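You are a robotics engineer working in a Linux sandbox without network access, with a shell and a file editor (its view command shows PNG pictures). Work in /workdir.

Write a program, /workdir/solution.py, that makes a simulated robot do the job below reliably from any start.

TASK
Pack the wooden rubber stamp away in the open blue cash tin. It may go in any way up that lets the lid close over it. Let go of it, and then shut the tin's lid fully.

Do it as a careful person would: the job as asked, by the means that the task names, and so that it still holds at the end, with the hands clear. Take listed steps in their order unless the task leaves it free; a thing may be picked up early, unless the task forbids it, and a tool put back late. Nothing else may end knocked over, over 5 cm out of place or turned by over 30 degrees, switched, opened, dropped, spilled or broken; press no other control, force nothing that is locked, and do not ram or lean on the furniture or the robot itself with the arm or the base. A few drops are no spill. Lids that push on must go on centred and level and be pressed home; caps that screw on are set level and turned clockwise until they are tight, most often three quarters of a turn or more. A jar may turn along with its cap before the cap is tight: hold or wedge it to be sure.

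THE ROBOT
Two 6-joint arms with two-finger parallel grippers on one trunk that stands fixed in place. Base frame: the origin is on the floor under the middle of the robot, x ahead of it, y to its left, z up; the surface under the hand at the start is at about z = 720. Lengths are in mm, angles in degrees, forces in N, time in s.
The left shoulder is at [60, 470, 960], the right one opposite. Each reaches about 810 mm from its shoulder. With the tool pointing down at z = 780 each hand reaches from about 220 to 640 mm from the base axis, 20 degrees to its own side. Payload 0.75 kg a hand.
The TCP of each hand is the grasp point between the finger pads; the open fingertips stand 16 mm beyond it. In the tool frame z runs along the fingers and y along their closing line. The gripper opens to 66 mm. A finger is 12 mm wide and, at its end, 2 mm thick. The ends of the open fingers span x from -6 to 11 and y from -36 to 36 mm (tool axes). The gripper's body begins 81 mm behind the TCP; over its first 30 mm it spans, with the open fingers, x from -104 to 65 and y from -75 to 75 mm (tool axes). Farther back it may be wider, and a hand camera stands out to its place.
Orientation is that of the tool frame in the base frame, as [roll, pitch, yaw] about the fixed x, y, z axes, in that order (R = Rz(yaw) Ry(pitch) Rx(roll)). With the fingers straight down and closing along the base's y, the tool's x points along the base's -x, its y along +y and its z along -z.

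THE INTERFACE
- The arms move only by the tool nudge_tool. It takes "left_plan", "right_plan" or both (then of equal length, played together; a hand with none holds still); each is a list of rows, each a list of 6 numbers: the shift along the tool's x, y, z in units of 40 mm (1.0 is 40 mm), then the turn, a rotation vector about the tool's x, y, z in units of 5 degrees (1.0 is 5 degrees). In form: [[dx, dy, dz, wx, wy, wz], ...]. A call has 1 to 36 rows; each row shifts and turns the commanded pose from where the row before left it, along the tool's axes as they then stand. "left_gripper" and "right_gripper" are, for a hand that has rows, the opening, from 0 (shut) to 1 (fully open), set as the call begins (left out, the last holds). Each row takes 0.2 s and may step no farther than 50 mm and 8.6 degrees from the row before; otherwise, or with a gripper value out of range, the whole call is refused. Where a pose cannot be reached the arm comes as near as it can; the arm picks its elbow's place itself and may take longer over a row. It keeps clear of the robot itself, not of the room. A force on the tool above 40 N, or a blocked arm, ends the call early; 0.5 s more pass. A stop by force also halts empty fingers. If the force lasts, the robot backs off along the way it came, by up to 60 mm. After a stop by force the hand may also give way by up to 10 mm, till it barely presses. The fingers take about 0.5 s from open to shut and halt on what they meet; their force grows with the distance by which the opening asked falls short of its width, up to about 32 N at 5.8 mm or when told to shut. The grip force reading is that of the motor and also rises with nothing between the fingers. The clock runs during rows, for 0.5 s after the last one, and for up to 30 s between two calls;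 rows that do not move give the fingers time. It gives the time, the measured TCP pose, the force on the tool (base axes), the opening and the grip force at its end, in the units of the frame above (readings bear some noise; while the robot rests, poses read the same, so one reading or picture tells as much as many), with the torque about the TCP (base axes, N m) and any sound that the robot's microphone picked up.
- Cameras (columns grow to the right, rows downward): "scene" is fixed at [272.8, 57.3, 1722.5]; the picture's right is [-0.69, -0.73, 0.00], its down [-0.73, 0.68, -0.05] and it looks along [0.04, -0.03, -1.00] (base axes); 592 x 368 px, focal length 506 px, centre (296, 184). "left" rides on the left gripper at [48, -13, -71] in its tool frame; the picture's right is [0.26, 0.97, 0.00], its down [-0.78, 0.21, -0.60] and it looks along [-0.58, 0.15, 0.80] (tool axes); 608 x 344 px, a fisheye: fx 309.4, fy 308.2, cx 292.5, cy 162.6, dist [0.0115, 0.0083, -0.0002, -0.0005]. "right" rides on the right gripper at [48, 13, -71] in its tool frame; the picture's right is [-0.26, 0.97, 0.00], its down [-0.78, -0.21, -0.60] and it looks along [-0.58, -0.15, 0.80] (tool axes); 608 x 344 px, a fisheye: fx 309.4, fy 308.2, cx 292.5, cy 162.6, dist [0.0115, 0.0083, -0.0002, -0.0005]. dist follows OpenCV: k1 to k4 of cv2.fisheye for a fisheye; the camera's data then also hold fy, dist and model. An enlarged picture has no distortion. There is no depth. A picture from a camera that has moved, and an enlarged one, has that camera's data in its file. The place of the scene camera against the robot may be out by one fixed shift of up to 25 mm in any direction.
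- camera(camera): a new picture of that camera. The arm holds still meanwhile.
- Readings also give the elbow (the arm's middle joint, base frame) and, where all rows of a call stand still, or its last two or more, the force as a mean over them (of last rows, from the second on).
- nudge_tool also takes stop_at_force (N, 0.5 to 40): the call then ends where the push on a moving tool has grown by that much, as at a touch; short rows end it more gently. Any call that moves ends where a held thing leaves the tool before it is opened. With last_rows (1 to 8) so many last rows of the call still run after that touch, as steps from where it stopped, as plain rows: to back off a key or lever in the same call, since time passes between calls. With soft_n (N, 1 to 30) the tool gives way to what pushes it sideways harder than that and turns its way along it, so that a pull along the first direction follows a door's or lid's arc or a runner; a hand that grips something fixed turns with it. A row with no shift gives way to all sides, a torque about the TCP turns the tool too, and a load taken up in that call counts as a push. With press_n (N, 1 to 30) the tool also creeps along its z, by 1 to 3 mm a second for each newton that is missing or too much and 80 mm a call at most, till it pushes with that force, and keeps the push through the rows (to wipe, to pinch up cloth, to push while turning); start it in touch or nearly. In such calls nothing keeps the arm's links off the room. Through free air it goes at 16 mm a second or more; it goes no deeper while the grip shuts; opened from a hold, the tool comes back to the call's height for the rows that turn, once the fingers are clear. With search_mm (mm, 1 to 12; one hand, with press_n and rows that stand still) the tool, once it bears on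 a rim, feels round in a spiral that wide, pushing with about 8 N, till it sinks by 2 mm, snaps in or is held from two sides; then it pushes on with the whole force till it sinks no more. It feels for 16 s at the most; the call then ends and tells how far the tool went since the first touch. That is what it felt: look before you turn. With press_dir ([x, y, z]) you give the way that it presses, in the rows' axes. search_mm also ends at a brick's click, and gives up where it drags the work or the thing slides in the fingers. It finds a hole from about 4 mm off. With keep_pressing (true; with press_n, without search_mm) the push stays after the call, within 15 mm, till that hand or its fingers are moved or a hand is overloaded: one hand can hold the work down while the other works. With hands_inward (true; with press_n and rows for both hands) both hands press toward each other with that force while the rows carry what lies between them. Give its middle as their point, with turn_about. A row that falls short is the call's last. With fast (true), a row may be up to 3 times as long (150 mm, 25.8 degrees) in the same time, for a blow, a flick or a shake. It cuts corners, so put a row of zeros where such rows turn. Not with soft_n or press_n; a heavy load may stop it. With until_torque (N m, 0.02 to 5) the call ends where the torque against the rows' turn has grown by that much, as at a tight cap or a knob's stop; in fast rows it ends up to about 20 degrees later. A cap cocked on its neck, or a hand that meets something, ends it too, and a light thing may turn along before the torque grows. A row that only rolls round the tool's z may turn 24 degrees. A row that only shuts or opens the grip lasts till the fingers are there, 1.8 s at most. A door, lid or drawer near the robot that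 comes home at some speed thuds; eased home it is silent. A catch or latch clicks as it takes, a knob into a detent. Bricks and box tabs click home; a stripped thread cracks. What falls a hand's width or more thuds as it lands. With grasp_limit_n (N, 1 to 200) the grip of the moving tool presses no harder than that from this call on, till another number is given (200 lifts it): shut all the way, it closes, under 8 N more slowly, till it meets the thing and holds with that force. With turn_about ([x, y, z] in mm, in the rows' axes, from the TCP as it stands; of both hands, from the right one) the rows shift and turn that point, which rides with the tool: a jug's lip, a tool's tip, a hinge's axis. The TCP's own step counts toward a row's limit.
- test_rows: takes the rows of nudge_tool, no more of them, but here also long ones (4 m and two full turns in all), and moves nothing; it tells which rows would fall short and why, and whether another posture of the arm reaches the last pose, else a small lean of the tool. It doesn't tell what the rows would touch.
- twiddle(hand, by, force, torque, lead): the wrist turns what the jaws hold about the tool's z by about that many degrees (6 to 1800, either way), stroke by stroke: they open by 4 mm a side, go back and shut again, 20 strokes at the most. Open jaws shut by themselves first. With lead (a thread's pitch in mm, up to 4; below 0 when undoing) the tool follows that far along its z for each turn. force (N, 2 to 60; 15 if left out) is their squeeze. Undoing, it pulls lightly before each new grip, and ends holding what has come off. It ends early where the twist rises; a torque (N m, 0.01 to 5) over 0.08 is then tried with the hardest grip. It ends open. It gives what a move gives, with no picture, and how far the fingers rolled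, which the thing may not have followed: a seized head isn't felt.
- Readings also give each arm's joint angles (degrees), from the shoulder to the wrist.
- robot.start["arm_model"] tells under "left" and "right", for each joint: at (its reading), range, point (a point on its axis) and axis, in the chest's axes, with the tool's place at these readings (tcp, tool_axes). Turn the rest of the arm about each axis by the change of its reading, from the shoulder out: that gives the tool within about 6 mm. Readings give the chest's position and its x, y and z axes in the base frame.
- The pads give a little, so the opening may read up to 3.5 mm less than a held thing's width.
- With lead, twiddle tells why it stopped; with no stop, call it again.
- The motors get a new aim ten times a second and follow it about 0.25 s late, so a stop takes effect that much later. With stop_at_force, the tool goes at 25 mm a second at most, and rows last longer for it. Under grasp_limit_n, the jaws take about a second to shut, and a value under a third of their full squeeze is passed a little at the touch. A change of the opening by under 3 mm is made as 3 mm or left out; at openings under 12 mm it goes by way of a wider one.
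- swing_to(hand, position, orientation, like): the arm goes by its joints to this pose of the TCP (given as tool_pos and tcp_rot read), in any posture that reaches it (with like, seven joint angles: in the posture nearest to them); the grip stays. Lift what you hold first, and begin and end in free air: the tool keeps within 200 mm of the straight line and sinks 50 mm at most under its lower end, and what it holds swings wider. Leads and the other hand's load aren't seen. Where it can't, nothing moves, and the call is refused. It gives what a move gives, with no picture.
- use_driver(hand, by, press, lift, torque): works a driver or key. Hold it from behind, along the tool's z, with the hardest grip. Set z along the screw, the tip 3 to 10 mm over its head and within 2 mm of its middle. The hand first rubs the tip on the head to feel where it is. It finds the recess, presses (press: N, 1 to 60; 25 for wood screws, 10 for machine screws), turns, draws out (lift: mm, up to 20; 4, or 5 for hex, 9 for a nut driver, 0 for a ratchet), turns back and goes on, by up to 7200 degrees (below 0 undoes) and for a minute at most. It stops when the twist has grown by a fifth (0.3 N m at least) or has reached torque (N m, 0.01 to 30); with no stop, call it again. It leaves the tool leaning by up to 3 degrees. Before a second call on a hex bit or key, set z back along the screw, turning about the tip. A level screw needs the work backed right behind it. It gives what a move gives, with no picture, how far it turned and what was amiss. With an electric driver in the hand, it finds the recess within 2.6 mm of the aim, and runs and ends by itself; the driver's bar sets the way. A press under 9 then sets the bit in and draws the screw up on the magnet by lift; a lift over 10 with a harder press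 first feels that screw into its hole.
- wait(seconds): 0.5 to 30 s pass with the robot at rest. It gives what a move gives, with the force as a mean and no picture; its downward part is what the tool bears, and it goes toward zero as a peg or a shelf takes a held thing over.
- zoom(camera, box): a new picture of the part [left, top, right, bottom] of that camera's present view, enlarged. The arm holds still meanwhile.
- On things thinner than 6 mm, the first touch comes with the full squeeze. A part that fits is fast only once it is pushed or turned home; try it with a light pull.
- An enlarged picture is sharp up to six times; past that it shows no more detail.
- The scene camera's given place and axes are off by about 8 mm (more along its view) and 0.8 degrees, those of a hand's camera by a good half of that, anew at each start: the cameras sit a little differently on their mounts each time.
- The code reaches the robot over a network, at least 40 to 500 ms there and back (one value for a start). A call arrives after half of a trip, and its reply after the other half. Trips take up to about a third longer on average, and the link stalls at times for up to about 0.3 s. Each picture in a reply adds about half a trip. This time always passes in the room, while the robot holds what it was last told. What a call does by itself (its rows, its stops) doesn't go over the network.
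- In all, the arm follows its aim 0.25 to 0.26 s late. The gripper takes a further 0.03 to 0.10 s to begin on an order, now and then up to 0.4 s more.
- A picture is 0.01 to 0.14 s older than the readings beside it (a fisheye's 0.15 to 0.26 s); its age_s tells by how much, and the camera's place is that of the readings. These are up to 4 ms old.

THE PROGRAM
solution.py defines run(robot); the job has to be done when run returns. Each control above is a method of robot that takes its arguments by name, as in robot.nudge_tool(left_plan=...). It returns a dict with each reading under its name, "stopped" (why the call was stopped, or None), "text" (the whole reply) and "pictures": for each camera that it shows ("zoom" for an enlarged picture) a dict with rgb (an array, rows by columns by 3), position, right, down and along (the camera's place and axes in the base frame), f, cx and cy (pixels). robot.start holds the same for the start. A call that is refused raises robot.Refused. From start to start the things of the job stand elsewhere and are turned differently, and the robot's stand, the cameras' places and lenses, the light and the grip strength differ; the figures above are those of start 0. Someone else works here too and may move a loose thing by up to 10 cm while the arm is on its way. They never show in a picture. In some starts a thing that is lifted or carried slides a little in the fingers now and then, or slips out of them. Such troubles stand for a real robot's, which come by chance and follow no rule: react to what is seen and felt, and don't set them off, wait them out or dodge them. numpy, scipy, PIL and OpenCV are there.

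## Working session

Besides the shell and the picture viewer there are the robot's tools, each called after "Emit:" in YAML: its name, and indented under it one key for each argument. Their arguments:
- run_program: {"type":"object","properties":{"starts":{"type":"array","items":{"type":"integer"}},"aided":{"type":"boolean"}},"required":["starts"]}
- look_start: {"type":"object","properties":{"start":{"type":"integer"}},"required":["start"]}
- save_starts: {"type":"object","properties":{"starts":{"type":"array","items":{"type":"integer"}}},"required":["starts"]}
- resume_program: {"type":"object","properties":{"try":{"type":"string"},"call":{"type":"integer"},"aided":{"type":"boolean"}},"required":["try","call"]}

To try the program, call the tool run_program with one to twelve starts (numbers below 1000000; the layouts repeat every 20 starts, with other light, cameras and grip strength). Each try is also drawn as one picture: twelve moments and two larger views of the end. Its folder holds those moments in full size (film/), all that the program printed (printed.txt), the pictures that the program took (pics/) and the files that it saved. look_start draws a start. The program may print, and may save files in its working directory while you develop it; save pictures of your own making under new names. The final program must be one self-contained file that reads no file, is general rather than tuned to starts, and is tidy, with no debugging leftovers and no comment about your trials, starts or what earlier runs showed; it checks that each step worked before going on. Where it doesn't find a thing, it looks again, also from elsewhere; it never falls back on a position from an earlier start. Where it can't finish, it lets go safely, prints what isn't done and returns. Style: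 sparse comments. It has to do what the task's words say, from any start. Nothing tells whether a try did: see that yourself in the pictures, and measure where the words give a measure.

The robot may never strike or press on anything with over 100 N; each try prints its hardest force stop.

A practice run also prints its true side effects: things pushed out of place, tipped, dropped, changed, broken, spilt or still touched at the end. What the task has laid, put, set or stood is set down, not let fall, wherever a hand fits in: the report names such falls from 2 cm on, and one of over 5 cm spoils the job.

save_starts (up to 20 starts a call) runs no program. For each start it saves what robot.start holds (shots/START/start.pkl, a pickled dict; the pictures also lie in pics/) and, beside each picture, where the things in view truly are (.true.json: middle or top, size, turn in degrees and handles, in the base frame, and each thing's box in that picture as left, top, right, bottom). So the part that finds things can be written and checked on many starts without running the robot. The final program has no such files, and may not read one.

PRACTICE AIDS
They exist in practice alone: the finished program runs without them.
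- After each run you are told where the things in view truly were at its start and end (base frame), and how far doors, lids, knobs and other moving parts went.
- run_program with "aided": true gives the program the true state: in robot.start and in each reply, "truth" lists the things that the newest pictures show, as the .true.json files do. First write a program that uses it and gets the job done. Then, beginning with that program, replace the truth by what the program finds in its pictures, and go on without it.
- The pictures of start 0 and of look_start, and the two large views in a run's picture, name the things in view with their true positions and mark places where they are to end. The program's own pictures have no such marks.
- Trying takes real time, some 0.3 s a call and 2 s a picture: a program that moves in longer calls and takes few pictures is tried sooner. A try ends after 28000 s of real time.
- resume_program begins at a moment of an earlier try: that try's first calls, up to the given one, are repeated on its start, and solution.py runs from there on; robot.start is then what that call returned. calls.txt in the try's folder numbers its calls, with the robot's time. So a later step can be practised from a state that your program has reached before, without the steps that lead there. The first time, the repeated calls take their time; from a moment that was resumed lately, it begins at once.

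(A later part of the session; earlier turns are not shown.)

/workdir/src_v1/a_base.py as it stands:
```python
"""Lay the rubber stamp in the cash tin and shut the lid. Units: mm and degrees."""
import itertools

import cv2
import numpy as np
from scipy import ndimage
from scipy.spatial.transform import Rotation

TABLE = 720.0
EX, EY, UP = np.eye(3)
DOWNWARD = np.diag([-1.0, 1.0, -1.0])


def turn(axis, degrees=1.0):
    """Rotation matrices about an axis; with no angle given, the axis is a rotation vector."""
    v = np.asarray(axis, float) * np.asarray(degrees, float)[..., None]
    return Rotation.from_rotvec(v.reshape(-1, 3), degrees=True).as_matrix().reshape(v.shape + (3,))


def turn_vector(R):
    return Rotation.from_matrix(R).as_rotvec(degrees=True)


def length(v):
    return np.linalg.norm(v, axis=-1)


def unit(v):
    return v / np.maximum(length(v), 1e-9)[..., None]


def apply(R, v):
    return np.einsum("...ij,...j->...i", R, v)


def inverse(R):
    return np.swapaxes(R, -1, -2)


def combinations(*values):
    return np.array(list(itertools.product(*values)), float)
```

View /workdir/dev/v.png

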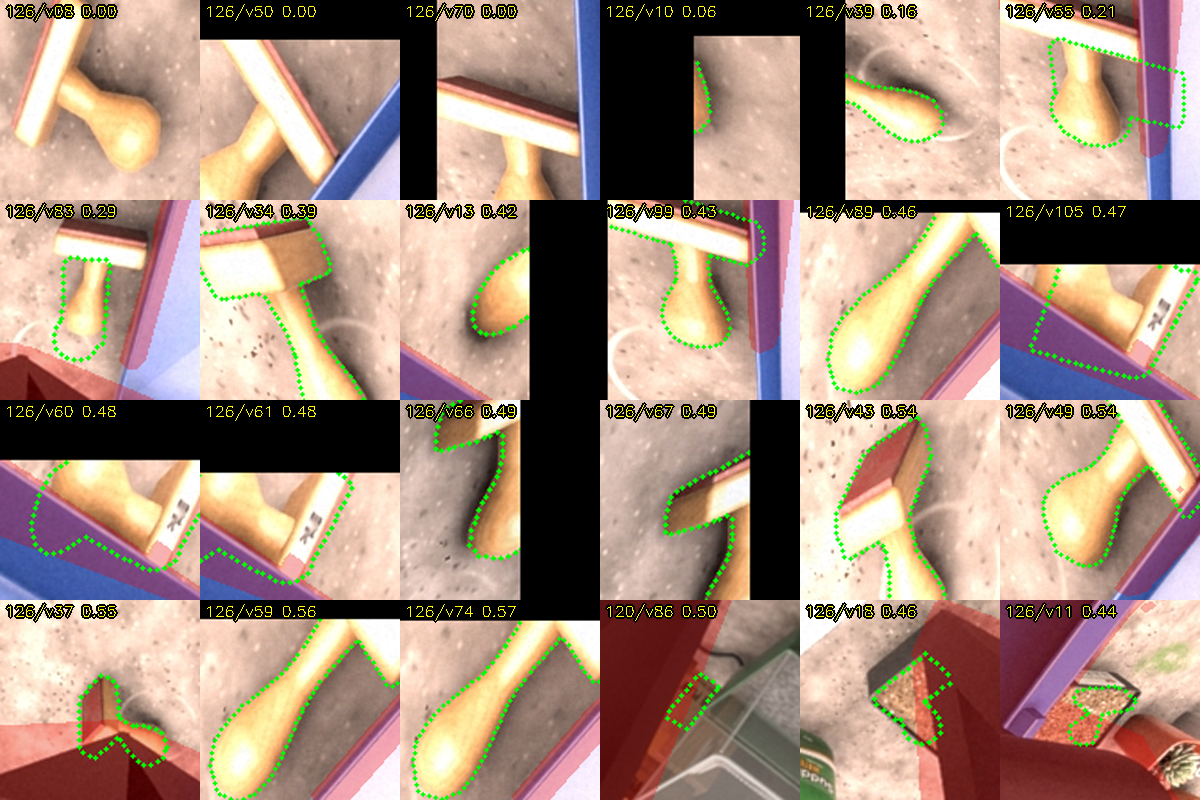

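```bash
cd /workdir && wc -l src/*.py && cat src/a_base.py src/b_shapes.py
```

```text
   44 src/a_base.py
  218 src/b_shapes.py
  292 src/c_vision.py
   91 src/d_belief.py
  384 src/e_plan.py
  152 src/f_arm.py
  453 src/g_job.py
 1634 total
"""Lay the rubber stamp in the cash tin and shut the lid. Units: mm and degrees."""
import contextlib
import itertools

import cv2
import numpy as np
from scipy import ndimage
from scipy.spatial.transform import Rotation

TABLE = 720.0
EX, EY, UP = np.eye(3)
DOWNWARD = np.diag([-1.0, 1.0, -1.0])


def turn(axis, degrees=1.0):
    """Rotation matrices about an axis; with no angle given, the axis is a rotation vector."""
    v = np.asarray(axis, float) * np.asarray(degrees, float)[..., None]
    return Rotation.from_rotvec(v.reshape(-1, 3), degrees=True).as_matrix().reshape(v.shape + (3,))


def turn_vector(R):
    return Rotation.from_matrix(R).as_rotvec(degrees=True)


def length(v):
    return np.linalg.norm(v, axis=-1)


def unit(v):
    return v / np.maximum(length(v), 1e-9)[..., None]


def apply(R, v):
    return np.einsum("...ij,...j->...i", R, v)


def inverse(R):
    return np.swapaxes(R, -1, -2)


def combinations(*values):
    return np.array(list(itertools.product(*values)), float)


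class Box:
    def __init__(self, p, R, x, y, z):
        low, high = np.transpose([x, y, z]).astype(float)
        self.centre, self.R, self.half = p + R @ (low + high) / 2, R, (high - low) / 2

    def corners(self):
        return self.centre + (combinations(*[(-1, 1)] * 3) * self.half) @ self.R.T

    def distance(self, points):
        d = np.abs((points - self.centre) @ self.R) - self.half
        return length(np.maximum(d, 0)) + np.minimum(d.max(-1), 0)


class Tin:
    """Origin under its middle, x along the hinge, y toward the front."""

    HALF_X, HALF_Y, RIM, FLOOR, LID_DEPTH, WIDE_OPEN = 125, 84, 53, 4, 28.5, 105.0
    HINGE = np.array([0, -86.0, 54.0])

    def __init__(self, xy, yaw, angle):
        self.p, self.yaw, self.angle = np.array([xy[0], xy[1], TABLE]), yaw, angle
        self.R = turn(UP, yaw)

    def changed(self, x):
        return Tin(self.p[:2] + x[:2], self.yaw + x[2], self.angle + x[3])

    def lid_frame(self, angle):
        return self.p + self.R @ self.HINGE, self.R @ turn(EX, angle)

    def body(self):
        x, y = self.HALF_X, self.HALF_Y
        return Box(self.p, self.R, (-x, x), (-y, y), (0, self.RIM))

    def walls(self):
        x, y = self.HALF_X, self.HALF_Y
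        spans = [((-x, x), (y - 3, y)), ((-x, x), (-y, 3 - y)),
                 ((x - 3, x), (-y, y)), ((-x, 3 - x), (-y, y))]
        return [Box(self.p, self.R, *span, (0, self.RIM)) for span in spans]

    def lid(self):
        """The shell, its front lip and its handle."""
        frame, x, front = self.lid_frame(self.angle), self.HALF_X, 2 * self.HALF_Y + 2
        return [Box(*frame, (-x, x), (2, front), (0, self.LID_DEPTH)),
                Box(*frame, (-37, 37), (front - 2, front + 7), (3, 9)),
                Box(*frame, (-53, 53), (82, 90), (self.LID_DEPTH, 46))]

    def contains(self, stamp):
        """Whether the stamp is within the walls and low enough for the lid."""
        local = np.abs((stamp.extremes() - self.p) @ self.R).max(0)
        return bool((local < [self.HALF_X + 3, self.HALF_Y + 3, self.RIM + self.LID_DEPTH - 7]).all())

    def parts(self):
        shell, lip, _ = self.lid()
        hinge = Box(*self.lid_frame(self.angle / 2), (-124, 124), (0, 3), (-4, 3))
        return [box.corners() for box in (self.body(), shell, lip, hinge)]

    def corners(self):
        return np.vstack(self.parts())


class Stamp:
    """Origin in the middle of the sole, x along the block, z toward the knob."""

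    KNOB = np.array([0, 0, 62.5])
    PROFILE = [(8.6, 17), (6.9, 30), (8, 39), (13.9, 53), (15.6, 61), (15, 67), (10.7, 73), (0.5, 78)]
    RESTING = np.array([np.eye(3), turn(EX, 90), turn(EY, 108)])

    def __init__(self, p, R):
        self.p, self.R = p, R
        self.knob, self.middle = p + R @ self.KNOB, p + 39 * R[:, 2]

    def upright(self):
        return self.R[2, 2] > 0.8

    def resting(self):
        """Whether it stands, or lies on a side or an end of its block."""
        up = np.r_[np.abs(self.R[2, :2]), self.R[2, 2]]
        return ((self.RESTING[:, 2] * [-1, 1, 1]) @ up).max() > 0.98

    def holds(self):
        """Where the pads can go: (point between them, closing line, width, cost)."""
        across = self.R[:, 0] * [1, 1, 0] if self.upright() else np.cross(self.R[:, 2], UP)
        lines = turn(UP, np.arange(0, 180, 15)) @ unit(across)
        skews = np.abs(lines @ self.R[:, 2])
        holds = [(self.knob, line, 31.0, 8 * skew) for line, skew in zip(lines, skews) if skew < 0.3]
        for x, (axis, width) in itertools.product((-23, 23), ((1, 32.0), (2, 17.0))):
            holds.append((self.p + self.R @ [x, 0, 9], self.R[:, axis], width, 1.5))
        ground = self.lowest()
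        return [(np.r_[point[:2], max(point[2], ground + 19)], line, width, cost)
                for point, line, width, cost in holds if point[2] > ground + 13 and abs(line[2]) < 0.6]

    def distance(self, points):
        block = Box(self.p, self.R, (-31, 31), (-16, 16), (0, 17)).distance(points)
        handle = [length(points - self.p - z * self.R[:, 2]) - r for r, z in self.PROFILE[:5]]
        return np.min([block] + handle, 0)

    def approach_opening(self):
        return FULL_OPENING if self.upright() else 52.0

    def seen_from(self, p, R):
        return Stamp(R.T @ (self.p - p), R.T @ self.R)

    def carried_by(self, p, R):
        return Stamp(p + R @ self.p, R @ self.R)

    def changed(self, x):
        """Shifted, and turned about the knob."""
        R = turn(x[3:6]) @ self.R
        return Stamp(self.knob + x[:3] - R @ self.KNOB, R)

    def box(self):
        return Box(self.p, self.R, (-31, 31), (-16, 16), (0, 78))

    def balls(self):
        centres = np.array([self.KNOB, (-18, 0, 10), (18, 0, 10)])
        return np.column_stack([self.p + centres @ self.R.T, (16, 21, 21)])

    def extremes(self):
        ring = 15.6 * turn(UP, np.arange(0, 360, 30))[:, :, 0] + self.KNOB
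        block, sole = combinations((-31, 31), (-16, 16), (4, 17)), combinations((-28, 28), (-13, 13), [0])
        return self.p + np.vstack([block, sole, ring, 78 * UP]) @ self.R.T

    def shift_from(self, other):
        return length(self.extremes() - other.extremes()).max()

    def lowest(self):
        return self.extremes()[:, 2].min()

    def parts(self):
        around = turn(UP, np.arange(0, 360, 15))[:, :, 0]
        rings = [r * around + z * UP for r, z in self.PROFILE]
        cube = combinations(*[(-1, 1)] * 3)
        block = [cube * ([29.2, 14.2, 4.6] + 1.8 * e) + 10.4 * UP for e in np.eye(3)]
        block.append(combinations((-29, 29), (-13.6, 13.6), [0]))
        return [self.p + np.vstack(part) @ self.R.T for part in (block, rings[:2], rings[1:3], rings[2:])]


NAMES = {1: "right", -1: "left"}
SHOULDER = np.array([60.0, -470.0, 960.0])
UPPER_ARM, FOREARM, HAND = np.array([60.0, 0, 300.0]), 300.0, 200.0
JOINT_LOW = np.array([-60, -80, 24, -170, -95, -170.0])
JOINT_HIGH = np.array([110, 67, 165, 170, 108, 170.0])
FULL_OPENING = 66.0
# Spans in x and in y (from the gripping face) at some z, in tool axes.
FINGER_SECTIONS = [((-1.2, 8.4), (0.4, 2), 16), ((-11.5, 14.7), (3, 14), -14),
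                   ((-25, 28), (2, 26), -45), ((-20, 23), (2, 27), -66)]


def read_pose(reply, name):
    R = Rotation.from_euler("xyz", reply[name + "_tcp_rot"], degrees=True).as_matrix()
    return np.array(reply[name + "_tool_pos"], float), R


def forward(side, q):
    """TCP, tool axes and elbow for joint angles; side is 1 for the right arm, -1 for the left."""
    q = np.moveaxis(np.asarray(q, float), -1, 0)
    R = turn(UP, side * q[0]) @ turn(EY, q[1])
    elbow = SHOULDER * [1, side, 1] + R @ UPPER_ARM
    R = R @ turn(EY, q[2])
    wrist = elbow + FOREARM * R[..., 2]
    R = R @ turn(UP, side * q[3]) @ turn(EY, q[4]) @ turn(UP, side * q[5])
    return wrist + HAND * R[..., 2], R, elbow


def joints_for(side, p, R, bend):
    """Joint angles for a pose, the wrist bent to the side given; NaN when out of reach."""
    w = p - HAND * R[..., 2] - SHOULDER * [1, side, 1]
    d, upper = length(w), length(UPPER_ARM)
    heading = np.degrees(np.arctan2(w[..., 1], w[..., 0]))
    lean = np.degrees(np.arctan2(length(w[..., :2]), w[..., 2]))

    def corner(near, far):
        return np.degrees(np.arccos(np.clip((near ** 2 + d ** 2 - far ** 2) / (2 * near * d), -1, 1)))

    shoulder = lean - corner(upper, FOREARM) - np.degrees(np.arctan2(UPPER_ARM[0], UPPER_ARM[2]))
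    pitch = lean + corner(FOREARM, upper)
    M = inverse(turn(UP, heading) @ turn(EY, pitch)) @ R
    wrist = np.degrees([side * np.arctan2(bend * M[..., 1, 2], bend * M[..., 0, 2]),
                        bend * np.arccos(np.clip(M[..., 2, 2], -1, 1)),
                        side * np.arctan2(bend * M[..., 2, 1], -bend * M[..., 2, 0])])
    q = np.stack([side * heading, shoulder, pitch - shoulder, *wrist], -1)
    return np.where((d < upper + FOREARM)[..., None], q, np.nan)


def nearest_joints(side, p, R, like):
    options = [joints_for(side, p, R, bend) for bend in (1, -1)]
    return min(options, key=lambda q: np.abs(q - like).max())


def joint_room(q):
    return np.nan_to_num(np.minimum(q - JOINT_LOW, JOINT_HIGH - q).min(-1), nan=-99.0)


def finger_balls(opening):
    """Balls (x, y, z, radius) that fill the fingers, in tool axes."""
    sections = [(4, 1, 13, 3), (5, 4, 4, 5), (7, 7, -8, 7), (9, 11, -22, 10), (14, 14, -42, 13),
                (9, 15, -62, 13)]
    return np.array([(sx * x + 1, sy * (opening / 2 + y), z, r)
                     for x, y, z, r in sections for sx in (-1, 1) for sy in (-1, 1)])


def body_balls(side):
    rail = [(x, y, -85, 17) for x in (-8, 8) for y in np.linspace(-62, 62, 6)]
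    camera = [(53, 14 * side, -80, 14), (32, 7 * side, -86, 9)]
    bracket = [(x, y, z, 19) for x, z in ((-80, -122), (-100, -110)) for y in (-10, 10)]
    wrist = [(-55, 0, -125, 16), (-12, 0, -115, 28), (0, 0, -152, 31), (0, 0, -195, 33)]
    return np.array(rail + camera + bracket + wrist, float)


def place_balls(side, q, balls):
    """Centres and radii of the hand's balls and of some along the forearm."""
    p, R, elbow = forward(side, q)
    wrist = (p - HAND * R[..., 2])[..., None, :]
    forearm = wrist + (elbow[..., None, :] - wrist) * np.linspace(0.15, 1, 7)[:, None]
    hand = p[..., None, :] + balls[:, :3] @ inverse(R)
    return np.concatenate([hand, forearm], -2), np.r_[balls[:, 3], np.full(7, 35.0)]
```

```bash
cd /workdir && cat src/c_vision.py
```

```text
class View:
    """An undistorted picture with its camera; side is the hand's, or 0 for the scene camera."""

    def __init__(self, picture, side=0, joints=None):
        self.side, self.joints = side, joints
        self.rgb = np.asarray(picture["rgb"])
        self.p = np.array(picture["position"], float)
        axes = np.column_stack([picture[k] for k in ("right", "down", "along")])
        self.R = Rotation.from_matrix(axes).as_matrix()
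        self.given = self.p, self.R
        self.f = picture["f"]
        self.centre = np.array([picture["cx"], picture["cy"]], float)
        self.shape = self.rgb.shape[:2]
        self.log = np.log(cv2.GaussianBlur(self.rgb.astype(np.float32), (0, 0), 0.8) + 12)
        self.hidden = np.zeros(self.shape, bool)
        red, green, blue = np.moveaxis(self.log, -1, 0)
        grey = (np.abs(red - blue - 0.1) < 0.25) & (green > 4.4) & (green < 5.4)
        if grey.sum() < 500:
            grey[:] = True
        self.table_light = np.median(green[grey])
        self.warmth = red - blue - np.median((red - blue)[grey])
        self.yellow = green - blue - np.median((green - blue)[grey])
        self.blue = np.clip((-self.warmth - 0.08) / 0.3, 0, 1)
        self.warm = np.clip(self.warmth, -0.7, 0.6) / 0.28
        hue = self.yellow / np.maximum(self.warmth, 0.01)
        self.wood = (self.warmth > 0.1) & (hue > 0.35) & (hue < 1.1)
        self.red = (self.warmth > 0.3) & (hue < 0.2)

    def project(self, points):
        local = (points - self.p) @ self.R
        return self.centre + self.f * local[..., :2] / np.maximum(local[..., 2:], 5.0)

    def rays(self, pixels):
        flat = (np.asarray(pixels, float) - self.centre) / self.f
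        return flat @ self.R[:, :2].T + self.R[:, 2]

    def on_plane(self, pixels, z):
        rays = self.rays(pixels)
        return self.p + rays * (z - self.p[2]) / np.minimum(rays[..., 2:], -1e-3)

    def scale(self):
        """Pixels per mm on the table under the camera."""
        return self.f / (self.p[2] - TABLE - 30)

    def not_table(self):
        light = cv2.GaussianBlur(self.log[..., 1], (0, 0), 1.5) - self.table_light
        tint = np.hypot(*(cv2.GaussianBlur(c, (0, 0), 1.5) for c in (self.warmth, self.yellow)))
        return ndimage.binary_opening((tint > 0.16) | (light > 0.4) | (light < -0.6), iterations=2)

    def draw(self, parts):
        mask = np.zeros(self.shape, np.uint8)
        for part in parts:
            hull = cv2.convexHull(np.round(self.project(part) * 8).astype(np.int32))
            cv2.fillConvexPoly(mask, hull, 1, shift=3)
        return mask > 0

    def hide_balls(self, centres, radii):
        shell = unit(combinations(*[(-1, 0, 1)] * 3))
        ahead = (centres - self.p) @ self.R[:, 2] > radii
        self.hidden |= self.draw(centres[ahead, None] + radii[ahead, None, None] * shell)

    def hide_before(self, boxes, point):
        """Hide what the boxes cover of a thing at this point."""
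        rays = self.rays(np.moveaxis(np.indices(self.shape)[::-1], 0, -1))
        depth = (point - self.p) @ self.R[:, 2]
        covered = np.zeros(self.shape, bool)
        for box in boxes:
            origin, local = (self.p - box.centre) @ box.R, rays @ box.R + 1e-9
            a, b = (-box.half - origin) / local, (box.half - origin) / local
            enter, leave = np.minimum(a, b).max(-1), np.maximum(a, b).min(-1)
            covered |= (enter < leave) & (enter > 0) & (enter < depth)
        self.hidden |= grown(grown(covered, 6 * self.f / depth) & (self.blue > 0.2), 2)


def grown(mask, pixels):
    return cv2.distanceTransform((~mask).astype(np.uint8), cv2.DIST_L2, 3) <= pixels


def shrunk(mask, pixels):
    return ~grown(~mask, pixels)


def sample(image, pixels, outside=0.0):
    pixels = pixels.astype(np.float32)
    return cv2.remap(image.astype(np.float32), pixels[..., 0], pixels[..., 1], cv2.INTER_LINEAR,
                     borderMode=cv2.BORDER_CONSTANT, borderValue=outside)


def outline(view, parts, spacing):
    """Points on the outline of convex parts, as (corner, corner, share), and their normals."""
    pixels = view.project(np.vstack(parts))
    ahead = (np.vstack(parts) - view.p) @ view.R[:, 2] > 5
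    starts = np.cumsum([0] + [len(part) for part in parts])
    hulls = [lo + cv2.convexHull(pixels[lo:hi].astype(np.float32), returnPoints=False)[:, 0]
             for lo, hi in zip(starts, starts[1:])]
    first, second, share, normal, walls = [], [], [], [], []
    for a in hulls:
        b = np.roll(a, -1)
        edges = pixels[b] - pixels[a]
        outward = unit(edges[:, ::-1] * [1, -1])
        ends = np.cumsum(length(edges))
        at = np.arange(spacing / 2, ends[-1], max(spacing, ends[-1] / 1500))
        k = np.searchsorted(ends, at)
        first.append(a[k])
        second.append(b[k])
        share.append(1 - (ends[k] - at) / length(edges)[k])
        normal.append(outward[k])
        walls.append((outward, (outward * pixels[a]).sum(1)))
    first, second, share, normal = map(np.concatenate, (first, second, share, normal))
    share = share[:, None]
    points = pixels[first] * (1 - share) + pixels[second] * share
    keep = ahead[first] & ahead[second] & (points > 0).all(1) & (points < view.shape[::-1]).all(1)
    for outward, offset in walls:
        keep &= ((points + 0.7 * normal) @ outward.T - offset).max(1) > 0
    return first[keep], second[keep], share[keep], normal[keep]


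def find_edges(view, colour, points, normal, reach):
    """How far out along each normal the colour ends, and how sharply."""
    offsets = np.arange(-reach - 5, reach + 6)
    lines = points[:, None] + normal[:, None] * offsets[:, None]
    blocked = ndimage.maximum_filter1d(sample(view.hidden, lines, 1.0), 7, axis=1) > 0
    fall = -3.8 * ndimage.gaussian_filter1d(sample(colour, lines), 1.3, axis=1, order=1)
    fall[blocked] = 0
    peaks = np.minimum(fall, 1) * (fall == ndimage.maximum_filter1d(fall, 5, axis=1))
    k = 5 + np.argmax((peaks * np.exp(-0.5 * (offsets / reach) ** 2))[:, 5:-5], axis=1)
    before, peak, after = (fall[np.arange(len(k)), k + d] for d in (-1, 0, 1))
    fine = np.clip(0.5 * (after - before) / np.maximum(2 * peak - before - after, 1e-3), -1, 1)
    return offsets[k] + fine, np.clip((peak - 0.15) / 0.4, 0, 1), ~blocked[:, reach + 5]


def fit_outline(view, colour, model, start, reaches):
    """Fit model(x) to the picture, x being a standard normal guess: (match, x, covariance)."""
    x = np.array(start, float)
    prior = np.eye(len(x))
    for reach in reaches:
        first, second, share, normal = outline(view, model(x), 3.0)
        if len(first) < 12:
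            return 0.0, x, prior

        def points(values):
            corners = view.project(np.vstack(model(values)))
            return corners[first] * (1 - share) + corners[second] * share

        now = points(x)
        gap, sharp, seen = find_edges(view, colour, now, normal, reach)
        J = np.column_stack([((points(x + 0.01 * e) - now) * normal).sum(1) / 0.01 for e in prior])
        step = np.zeros(len(x))
        for scale in (reach, reach / 2, reach / 4, reach / 4):
            weight = 0.2 * sharp / (1 + ((gap - J @ step) / max(scale, 1.2)) ** 2) ** 2
            H = J.T @ (J * weight[:, None]) + prior
            step = np.linalg.solve(H, J.T @ (weight * gap) - x)
        x = x + step
    tolerance = np.clip(1.2 * view.f / length(model(x)[0][0] - view.p), 2.5, 4)
    good = seen & (sharp > 0.25) & (np.abs(gap - J @ step) < tolerance)
    return good.sum() / max(seen.sum(), 30), x, np.linalg.inv(H)


def best_fit(view, colour, model, size, enough, tries):
    """Fit from the expected pose, then from others around it until the match is enough."""
    best = fit_outline(view, colour, model, np.zeros(size), (12, 8, 5, 4))
    rng = np.random.default_rng(0)
    for k in range(tries):
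        if best[0] >= enough:
            break
        start = rng.normal(size=size) * min(k, 1)
        other = fit_outline(view, colour, model, start, (40, 28, 18, 12, 8, 5, 4))
        best = max(best, other, key=lambda fit: fit[0] - 0.025 * length(fit[1]))
    return best


def blobs(mask, least, most):
    """Connected parts of a mask with an area in the range given, largest first."""
    _, labels, stats, _ = cv2.connectedComponentsWithStats(mask.astype(np.uint8))
    areas = stats[:, cv2.CC_STAT_AREA]
    return [ndimage.binary_fill_holes(labels == k) for k in np.argsort(-areas)
            if k and least <= areas[k] <= most]


def centroid(mask):
    m = cv2.moments(mask.astype(np.uint8), True)
    return np.array([m["m10"], m["m01"]]) / max(m["m00"], 1)


def overlap(view, parts, blob):
    drawn, blob = view.draw(parts) & ~view.hidden, blob & ~view.hidden
    return (drawn & blob).sum() / max((drawn | blob).sum(), 1)


def slide_onto(view, parts, blob):
    """The level shift that lays the parts over a blob, and how well they then cover it."""
    middle, goal = np.vstack(parts).mean(0), centroid(blob)
    shift = view.on_plane(goal, middle[2]) - middle
    for _ in range(3):
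        drawn = view.draw([part + shift for part in parts]) & ~view.hidden
        if drawn.any():
            shift += view.on_plane(goal, middle[2]) - view.on_plane(centroid(drawn), middle[2])
    return overlap(view, [part + shift for part in parts], blob), shift


def search_tin(view):
    """The tin, anywhere in the picture and at any turn, or None."""
    area = 4 * Tin.HALF_X * Tin.HALF_Y * view.scale() ** 2
    mask = ndimage.binary_opening((view.blue > 0.4) & ~view.hidden)
    guesses = []
    for blob in blobs(ndimage.binary_closing(mask, iterations=2), 0.2 * area, 6 * area)[:2]:
        for yaw, angle in itertools.product(range(0, 360, 10), (Tin.WIDE_OPEN, 0)):
            cover, shift = slide_onto(view, Tin((0, 0), yaw, angle).parts(), blob)
            guesses.append((cover, Tin(shift, yaw, angle), blob))
    best, found, spread = 0.5, None, np.array([20, 20, 8, 4, 20])
    for _, guess, blob in sorted(guesses, key=lambda g: -g[0])[:8]:
        def model(x):
            return [part + x[4] * spread[4] * UP for part in guess.changed(x * spread).parts()]

        match, x, _ = fit_outline(view, view.blue, model, np.zeros(5), (16, 12, 8, 5, 4, 3))
        score = match * overlap(view, model(x), blob)
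        if score > best:
            best, found = score, guess.changed(x * spread)
    return found


def wooden_blobs(view, tin):
    """Blobs with the colour and roughly the size of the stamp, on the table or in the tin."""
    scale, level = view.scale(), np.full(view.shape, 0.13)
    inside = shrunk(view.draw(tin.parts()), 5 * scale)
    if inside.any():
        level[inside] = np.clip(np.percentile(view.warmth[inside], 70) + 0.2, -0.25, 0)
    mask = (view.warmth > level) & ~view.hidden
    mask &= inside | (view.log[..., 0] > view.table_light - 0.6)
    mask = shrunk(grown(mask, 1.2 * scale), 1.2 * scale)
    mask = ndimage.binary_propagation(shrunk(mask, 1.5 * scale), mask=mask)
    glare = (view.log[..., 1] > view.table_light + 0.15) & (view.blue < 0.6) & ~view.hidden
    mask |= glare & shrunk(grown(mask, 15 * scale), 15 * scale)
    mask = grown(shrunk(ndimage.binary_fill_holes(mask), 3 * scale), 3 * scale)
    return [blob for blob in blobs(mask, 350 * scale ** 2, 6000 * scale ** 2)
            if view.wood[blob].mean() > 0.25 and view.log[..., 0][blob].mean() > view.table_light - 0.2]


def search_stamp(view, blob, tin):
    """The stamp that shows as this blob, standing, lying or propped on the tin: (score, stamp)."""
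    spot = view.on_plane(centroid(blob), TABLE + 25)
    ground = TABLE + (tin.FLOOR if tin.body().distance(spot) < 0 else 0)
    best = max((place_stamp(view, blob, R, ground) for R in Stamp.RESTING), key=lambda b: b[0])
    if best[0] < 0.6 and min(wall.distance(spot) for wall in tin.walls()) < 50:
        for tilt, roll in combinations((30, 60, 120, 150), (0, 45, 90, 135)):
            score, stamp = place_stamp(view, blob, turn(EX, tilt) @ turn(UP, roll), ground)
            best = max(best, (0.8 * score, stamp), key=lambda b: b[0])
    return best


def place_stamp(view, blob, attitude, ground):
    """The stamp in about this attitude, at the place and heading that suit the blob best."""
    guesses, best = [], (0.0, None)
    for R in turn(UP, np.arange(0, 360, 15)) @ attitude:
        p = (ground - Stamp(np.zeros(3), R).lowest()) * UP
        cover, shift = slide_onto(view, Stamp(p, R).parts(), blob)
        guesses.append((cover * sole_fits(view, Stamp(p + shift, R), blob), Stamp(p + shift, R)))
    for _, guess in sorted(guesses, key=lambda g: -g[0])[:4]:
        spread = np.r_[8, 8, 3, [1 if guess.resting() else 12] * 2, 10]
        match, x, _ = fit_outline(view, view.warm, lambda x: guess.changed(x * spread).parts(),
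                                  np.zeros(6), (14, 10, 7, 5, 4))
        stamp = guess.changed(x * spread)
        in_picture = sample(np.ones(view.shape), view.project(stamp.extremes()[None])).mean()
        score = match * overlap(view, stamp.parts(), blob) * sole_fits(view, stamp, blob) * in_picture
        best = max(best, (score, stamp), key=lambda b: b[0])
    return best


def sole_fits(view, stamp, blob):
    """One, less the share of the blob that is red where the rubber sole cannot show."""
    red = view.red & blob
    if (view.p - stamp.p) @ stamp.R[:, 2] < 0:
        red &= ~view.draw(stamp.parts()[:1])
    return 1 - red.sum() / blob.sum()


def refit_stamp(view, stamp, spread, tries):
    """The stamp near this pose, or None; spread maps standard guesses to its changes."""
    match, x, _ = best_fit(view, view.warm, lambda x: stamp.changed(spread @ x).parts(), 6, 0.75, tries)
    found = stamp.changed(spread @ x)
    shown = view.draw(found.parts()) & ~view.hidden
    log("refit", round(match, 2), round(view.wood[shown].sum() / max(shown.sum(), 1), 2), spread @ x)  # DEV
    dump("refit", view, stamp=stamp, spread=spread, tries=tries)  # DEV
    show(view, found.parts(), "refit")  # DEV
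    return found if match > 0.55 and view.wood[shown].sum() > 0.35 * shown.sum() else None


def finger_parts(opening, sections=FINGER_SECTIONS):
    return [np.vstack([combinations(x, side * (opening / 2 + np.array(y)), [z])
                       for x, y, z in sections]) for side in (-1, 1)]
```

```bash
cd /workdir && cat src/g_job.py
```

```text
class Job:
    WIDE, FINGERTIPS = (0.1, 0.0, 0.88, 0.58), (0.2, 0.06, 0.76, 0.62)
    OPEN_FROM, SHUT_UNDER = 45.0, 1.2
    ROUNDS = 16

    def __init__(self, robot):
        self.robot = robot
        mounts = {}
        for side, name in NAMES.items():
            (p, R), view = read_pose(robot.start, name), View(robot.start["pictures"][name])
            mounts[side] = R.T @ (view.p - p), R.T @ view.R
        self.belief = Belief(mounts)
        self.arms = {side: Arm(robot, side, self.belief) for side in NAMES}
        self.overview = View(robot.start["pictures"]["scene"])
        self.stamp = self.clutter = None
        self.calibrated = self.packed = self.shut = False

    @property
    def tin(self):
        return self.belief.tin()

    # Looking

    def zoom(self, camera, box):
        return self.robot.zoom(camera=camera, box=[int(v) for v in box])["pictures"]["zoom"]

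    def scene_view(self, points=None):
        """A picture from above, enlarged around the points if any are given."""
        if points is None:
            view = View(self.robot.camera(camera="scene")["pictures"]["scene"])
        else:
            self.belief.aim(self.overview)
            pixels, size = self.overview.project(points), np.array(self.overview.shape[::-1])
            low = np.clip(pixels.min(0) - 38, 0, size - 40)
            view = View(self.zoom("scene", [*low, *np.clip(pixels.max(0) + 38, low + 40, size)]))
        self.belief.aim(view)
        for arm in self.arms.values():
            centres, radii = arm.balls()
            view.hide_balls(centres, radii + 10)
            if arm.held:
                view.hidden |= grown(view.draw(arm.load().parts()), 8)
        return view

    def hand_view(self, arm, part=WIDE):
        height, width = self.robot.start["pictures"][arm.name]["rgb"].shape[:2]
        picture = self.zoom(arm.name, np.multiply(part, [width, height] * 2))
        view = View(picture, arm.side, arm.joints)
        self.belief.aim(view)
        p, R = self.belief.tool_in(view)
        view.hidden = grown(view.draw([p + f @ R.T for f in finger_parts(arm.opening)]), 6)
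        view.hide_balls(*self.arms[-arm.side].balls())
        return view

    def see_tin(self, view, needed=0.72):
        """Update the belief from a picture in which the stamp may cover part of the tin."""
        hidden = view.hidden
        for stamp in filter(None, [self.stamp] + [arm.load() for arm in self.arms.values()]):
            view.hidden = view.hidden | grown(grown(view.draw(stamp.parts()), 20) & (view.blue < 0.2), 3)
        seen = self.belief.see_tin(view, needed)
        view.hidden = hidden
        return seen

    def see_tin_anew(self, view, guess, shift, swing):
        """Like see_tin, for a tin that may be off the guess by about this shift and lid angle."""
        before = self.belief.mean.copy(), self.belief.cov.copy()
        self.belief.assume_tin(guess, shift, swing)
        if self.see_tin(view):
            return True
        self.belief.mean, self.belief.cov = before
        return False

    def confirm_tin(self):
        """Whether all of the tin's outline shows from above about where it is expected."""
        return self.see_tin(self.scene_view(self.tin.corners()), needed=0.9)

    def find_tin(self):
        """Find the tin from above, where it was or wherever it is now."""
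        if self.clutter and self.confirm_tin():
            return True
        guess = search_tin(self.scene_view())
        return bool(guess) and self.see_tin_anew(self.scene_view(guess.corners()), guess, 60, 4)

    def find_tin_by_hand(self):
        """Look out over the table with each hand's camera, from high above it."""
        for heading, arm in itertools.product((45, 20, 70), self.arms.values()):
            arm.follow([np.array([heading, 5, 60, 0, 95, heading], float)], 28.0)
            view = self.hand_view(arm)
            arm.follow([arm.PARK], 28.0)
            guess = search_tin(view)
            if guess and self.see_tin_anew(view, guess, 60, 4):
                return True
        return False

    def tin_stayed(self, view=None):
        """Whether the tin is still about where it was; the belief follows it if it is not."""
        before = self.tin.corners()
        if view is None:
            self.find_tin()
        elif not self.see_tin(view):
            if not self.find_tin():
                raise Setback("the tin is not where it was")
            self.see_tin(view)
        return length(self.tin.corners() - before).max() < 12

    def stamp_in(self, view):
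        """What looks most like the stamp: (score, stamp). Blobs seen from above are enlarged."""
        tin, best = self.tin, (0.0, None)
        found = [(view.on_plane(centroid(blob), TABLE + 30), blob) for blob in wooden_blobs(view, tin)]
        for spot, blob in sorted(found, key=lambda f: length(f[0] - tin.p))[:5]:
            likely, close = np.clip(1.5 - length(spot - tin.p) / 850, 0, 1), view
            if best[0] > 0.7 or likely < 0.6:
                break
            if not view.side:
                close = self.scene_view(spot[None])
                blob = min(wooden_blobs(close, tin), default=None,
                           key=lambda b: length(centroid(b) - close.project(spot)))
            if blob is not None:
                close.hide_before(tin.walls() + tin.lid(), spot)
                score, stamp = search_stamp(close, blob, tin)
                best = max(best, (likely * score, stamp), key=lambda b: b[0])
                log("stamp?", spot, round(score, 2), round(likely, 2))  # DEV
                dump("search", close, blob=blob, tin=tin)  # DEV
                show(close, stamp.parts() if stamp else [], "stamp")  # DEV
        return best

    def find_stamp(self):
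        """Look from above, then with the hands' cameras from several places."""
        best, tin = self.stamp_in(self.overview), self.tin
        spots = [tin.p, tin.p - 200 * tin.R[:, 1], *combinations((330, 560), (-250, 0, 250), [TABLE])]
        if best[0] > 0.4:
            spots.insert(0, best[1].p)
        for spot in spots:
            if best[0] > 0.62:
                break
            arm = self.arms[1 if spot[1] < 0 else -1]
            if self.go_and_face(arm, spot):
                best = max(best, self.stamp_in(self.hand_view(arm)), key=lambda b: b[0])
        return best[1] if best[0] > 0.45 else None

    def go_and_face(self, arm, spot, unlike=None):
        """Bring the hand's camera to a clear view of the spot from well above it."""
        self.park(self.arms[-arm.side])
        arm.open_to(FULL_OPENING)
        space = self.space(arm.side)
        heading, lean, roll, distance = combinations(range(0, 360, 30), (0, 15, 30, 45),
                                                     range(0, 360, 45), (220, 270)).T
        R = turn(UP, heading) @ turn(EY, -lean) @ DOWNWARD @ turn(UP, roll)
        p = spot + 50 * UP - distance[:, None] * R[..., 2] - 25 * R[..., 0]
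        sight = np.linspace(spot + 20 * UP, p + R @ self.belief.mounts[arm.side][0], 25)
        blocked = penalty(self.tin.lid()[0].distance(sight).min(0), 35, 15)
        q = both_bends(arm.side, p, R)
        cost = joint_cost(q) + np.tile(lean / 30 + blocked, 2)
        able = np.flatnonzero(np.isfinite(cost))
        if not len(able):
            return False
        q, (gap, over) = q[able], space.room(q[able], space.hand(FULL_OPENING))
        cost = cost[able] + penalty(gap, 70, 10) + penalty(over, 40, 15)
        cost += np.abs(q - arm.posture()).max(1) / 60
        if unlike is not None:
            cost += penalty(np.abs(q - unlike)[:, 3:].sum(1), 150, 30)
        arm.travel(space, q[cost.argmin()])
        return True

    def calibrate(self):
        """Tie the arms and all cameras together by looking at the fingertips and at the tin."""
        for arm in self.arms.values():
            seen, last = 0, None
            for _ in range(4):
                if seen == 2 or not self.go_and_face(arm, self.tin.p, last):
                    break
                self.belief.see_fingers(self.hand_view(arm, self.FINGERTIPS), arm.opening)
                view, last = self.hand_view(arm), arm.posture()
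                seen += self.see_tin(view) or (self.find_tin() and self.see_tin(view))
            self.park(arm)
        self.calibrated = True

    def look_around(self):
        """With both arms out of the way, find the tin and what else is about."""
        self.park_both()
        if not (self.find_tin() or self.find_tin_by_hand()):
            raise Setback("the tin was not found")
        self.overview = self.scene_view()
        self.clutter = Clutter(self.overview, self.tin, self.stamp)

    def survey(self):
        """See how far the job has got."""
        self.look_around()
        if not self.calibrated:
            self.calibrate()
            self.look_around()
        self.shut = self.tin.angle < self.SHUT_UNDER
        if self.tin.angle > self.OPEN_FROM:
            self.stamp = self.find_stamp()
            self.packed = bool(self.stamp) and self.tin.contains(self.stamp)
            if self.stamp is None:
                raise Setback("the stamp was not found")
            self.clutter = Clutter(self.overview, self.tin, self.stamp)
        log_state(self)  # DEV

    # Moving

    def space(self, side, with_tin=True, with_stamp=True):
        boxes, other = [STAND], self.arms[-side]
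        if other.parked():
            centres, radii = other.balls()
            spans = zip((centres - radii[:, None]).min(0), (centres + radii[:, None]).max(0))
            boxes.append(Box(np.zeros(3), np.eye(3), *spans))
        if with_tin:
            boxes += self.tin.walls() + self.tin.lid()
        if with_stamp and self.stamp:
            boxes.append(self.stamp.box())
        return Space(side, boxes, self.clutter, self.arms[side].mishaps)

    def park(self, arm):
        if not arm.parked() and self.clutter:
            arm.travel(self.space(arm.side), arm.PARK)
        elif not arm.parked():
            arm.follow([raised(arm.side, arm.posture(), 30), arm.PARK], 28.0)
        if not arm.in_step:
            arm.get_in_step()

    def park_both(self):
        for arm in sorted(self.arms.values(), key=lambda a: a.pose()[0][2]):
            self.park(arm)

    def back_off(self, arm):
        """Get the hand out of a tight place: up with a load, else back along the fingers."""
        space = self.space(arm.side)
        if space.room(arm.posture(), space.hand(arm.opening, arm.held))[0] < 12:
            p, R = arm.pose()
            arm.move(p + (50 * UP if arm.held else 10 * UP - 45 * R[:, 2]), R, step=6.0)

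    def recover(self):
        """Get the hands free and empty."""
        for arm in self.arms.values():
            if arm.held:
                arm.grip(0)
                if arm.opening < 8:
                    arm.held = None
            if self.clutter and not arm.parked():
                self.find_tin()
                with contextlib.suppress(Setback):
                    self.back_off(arm)
            if arm.held:
                self.set_down(arm, plan_aside)

    # The stamp

    def move_stamp(self):
        """Carry the stamp into the tin or, if that is awkward, to a better place to start from."""
        self.park_both()
        spaces = [self.space(side, with_stamp=False) for side in self.arms]
        pick, plan = plan_pick(spaces, self.tin, self.stamp, plan_packing), plan_packing
        if pick is None or pick[0] > 8:
            stopover = Stopover(spaces, self.tin, self.stamp)
            other = plan_pick(spaces, self.tin, self.stamp, stopover.plan, pick[0] - 4 if pick else np.inf)
            if other:
                pick, plan = other, stopover.plan
        if pick is None:
            raise Setback("neither hand can bring the stamp to the tin")
        _, side, posture, grasp = pick
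        log("PLAN", plan.__name__, pick[:2], posture, grasp.on_stamp, grasp.width, grasp.R[:, 2].round(2).tolist())  # DEV
        self.pick_up(self.arms[side], posture, grasp)
        self.set_down(self.arms[side], plan)

    def pick_up(self, arm, posture, grasp):
        arm.open_to(self.stamp.approach_opening())
        R, planned = grasp.R, self.stamp
        arm.travel(self.space(arm.side), posture)
        if not self.tin_stayed():
            raise Setback("the tin has been moved")
        for short in (25, 0):
            view = self.hand_view(arm)
            view.hide_before(self.tin.walls() + self.tin.lid(), self.stamp.middle)
            tilt = 1.5 if self.stamp.resting() else 8
            self.stamp = refit_stamp(view, self.stamp, np.diag([7, 7, 4, tilt, tilt, 6]), 4)
            if self.stamp is None or self.stamp.shift_from(planned) > 28:
                score, seen = self.stamp_in(self.scene_view())
                self.stamp = seen if score > 0.45 else self.stamp
                raise Setback("the stamp is not where it was")
            _, grip, lifted = grasp_chain(self.stamp.p + self.stamp.R @ grasp.on_stamp, R)
            if short or self.stamp.upright():
                arm.move(grip - short * R[:, 2], R, within=3 if short else 1.8)
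            else:
                arm.alight(grip, R, rise=3)
        arm.grip(0)
        log("opening", arm.opening)  # DEV
        if abs(arm.opening - grasp.width + 1.5) > 5:
            self.let_go(arm, 20 * UP - 40 * R[:, 2])
            raise Setback("the fingers did not get hold of the stamp")
        held = self.stamp.seen_from(*arm.pose())
        off_centre = (held.p + held.R @ grasp.on_stamp) * EY
        arm.held, self.stamp = Stamp(held.p - off_centre, held.R), None
        arm.move(lifted, R)

    def check_grip(self, arm, view):
        """See how the stamp sits in the fingers now."""
        if arm.opening < 8:
            raise Setback("the stamp slipped out")
        p, R = self.belief.tool_in(view)
        expected = arm.held.carried_by(p, R)
        spread = np.kron(np.eye(2), R) * [3, 1.5, 3, 4, 15, 4]
        spread[:3, 3:] = np.cross(np.radians(spread[3:, 3:].T), expected.knob - p - R @ PAD).T
        stamp = refit_stamp(view, expected, spread, 12)
        if stamp:
            arm.held = stamp.seen_from(p, R)

    def set_down(self, arm, plan):
        """Carry the stamp over the place that the plan picks, look again, and set it there."""
        self.check_grip(arm, self.hand_view(arm))
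        self.find_tin()
        for _ in range(5):
            space, planned = self.space(arm.side), arm.held
            release = plan(space, self.tin, planned, arm.posture())
            if release is None:
                raise Setback("there is no way to set the stamp down as it is held")
            log("RELEASE", round(release[0], 1), release[1][-1])  # DEV
            arm.travel(space, release[1][0])
            view = self.hand_view(arm)
            self.check_grip(arm, view)
            if self.tin_stayed(view if plan is plan_packing else None) and arm.held.shift_from(planned) < 10:
                break
        else:
            raise Setback("the tin or the stamp keeps shifting")
        p, R, _ = forward(arm.side, release[1][-1])
        ground = planned.carried_by(p, R).lowest()

        def place(height):
            return p + (ground + height - arm.held.carried_by(p, R).lowest()) * UP

        arm.move(place(60), R, within=4)
        arm.move(place(18), R, within=3)
        self.check_grip(arm, self.hand_view(arm))
        arm.alight(place(0), R)
        log_state(self)  # DEV
        self.let_go(arm, 80 * UP)

    def let_go(self, arm, away):
        p, R = arm.pose()
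        self.stamp = arm.load() or self.stamp
        arm.grip(RELEASE_OPENING)
        arm.held = None
        arm.move(p + away, R)

    # The lid

    def close_lid(self):
        self.park_both()
        spaces = [self.space(side, False, False) for side in self.arms]
        paths = (plan_lid(spaces, self.tin, gap) for gap in (19, 35, 60, 100, 160))
        path = next(filter(None, paths), None)
        if path is None:
            raise Setback("neither hand can reach the lid")
        log("LID", path.side, path.rim, path.first, path.last, path.lower, round(path.cost, 1))  # DEV
        arm, start = self.arms[path.side], self.tin.angle
        arm.open_to(FULL_OPENING)
        places, axes, angles = path.poses(self.tin, start)
        arm.travel(self.space(arm.side), joints_for(arm.side, places[0], axes[0], path.bend))
        if not (self.tin_stayed() and self.tin_stayed(self.hand_view(arm))):
            raise Setback("the tin has been moved")
        places, axes, _ = path.poses(self.tin, start)
        arm.move(places[0], axes[0], within=4)
        arm.move(places[1], axes[1], within=4)
        arm.glide(places[2:-3], axes[2:-3], 8.0)
        if not self.watch_lid(arm, angles[-4], 6):
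            raise Setback("the lid did not come along")
        places, axes, _ = path.poses(self.tin, start)
        arm.glide(places[-3:-1], axes[-3:-1], 6.0)
        arm.correct(places[-2], 2.5)
        log_state(self)  # DEV
        arm.move(places[-2:].mean(0), axes[-1], step=3.0)
        self.watch_lid(arm, 0, 3)
        log_state(self)  # DEV
        if self.tin.angle > self.SHUT_UNDER:
            # The fingertip may still be caught behind the wall.
            places[-1, 2] += 14
            arm.move(arm.pose()[0] + 14 * UP, axes[-1], step=4.0)
        arm.move(places[-1], axes[-1], step=6.0)
        self.watch_lid(arm, 0, 3)

    def watch_lid(self, arm, angle, swing):
        """Whether the lid is seen near this angle."""
        self.belief.assume_tin(Tin(self.tin.p, self.tin.yaw, angle), 4, swing)
        return self.see_tin(self.hand_view(arm)) or self.confirm_tin()

    def press_lid(self):
        """Press home a lid that has stayed ajar."""
        self.park_both()
        plans = [plan_press(self.space(side), self.tin) for side in self.arms]
        cost, side, postures = min(plans, key=lambda plan: plan[0])
        if not np.isfinite(cost):
            raise Setback("neither hand can reach the lid")
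        arm, (places, axes, _) = self.arms[side], forward(side, postures)
        log("PRESS", side, cost)  # DEV
        arm.open_to(0)
        arm.travel(self.space(side), postures[0])
        arm.move(places[1], axes[1], within=6, step=4.0)
        arm.move(places[0], axes[0])
        self.go_and_face(arm, self.tin.p + self.tin.HALF_Y * self.tin.R[:, 1])
        self.watch_lid(arm, 0, 1)

    # The whole job

    def next_step(self):
        """Do what is due; False when nothing is left that can be done."""
        self.recover()
        self.survey()
        if self.tin.angle > self.OPEN_FROM and not self.packed:
            self.move_stamp()
        elif self.tin.angle > self.OPEN_FROM:
            self.close_lid()
        elif self.packed and not self.shut:
            self.press_lid()
        else:
            return False
        return True

    def give_up(self):
        for arm in self.arms.values():
            if arm.held:
                with contextlib.suppress(Setback):
                    self.set_down(arm, plan_aside)
            if arm.held:
                p, R = arm.pose()
                with contextlib.suppress(Setback):
                    arm.move(p + (TABLE + 5 - arm.load().lowest()) * UP, R, step=5.0)
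                with contextlib.suppress(Setback):
                    self.let_go(arm, 80 * UP)
        with contextlib.suppress(Setback, self.robot.Refused):
            self.park_both()

    def work(self):
        for _ in range(self.ROUNDS):
            try:
                if not self.next_step():
                    break
            except (Setback, self.robot.Refused) as setback:
                print(f"Setback: {setback}")
                for arm in self.arms.values():
                    arm.mishaps.append(arm.posture())
                log("SETBACK", setback)  # DEV
        if self.packed and self.shut:
            print("Done: the stamp lies in the tin and the lid is shut.")
            return
        self.give_up()
        undone = [] if self.packed else ["the stamp is not packed in the tin"]
        undone += [] if self.shut else ["the lid is not shut"]
        print("Not done: " + " and ".join(undone) + ".")


def run(robot):
    log_begin(robot)  # DEV
    Job(robot).work()
```

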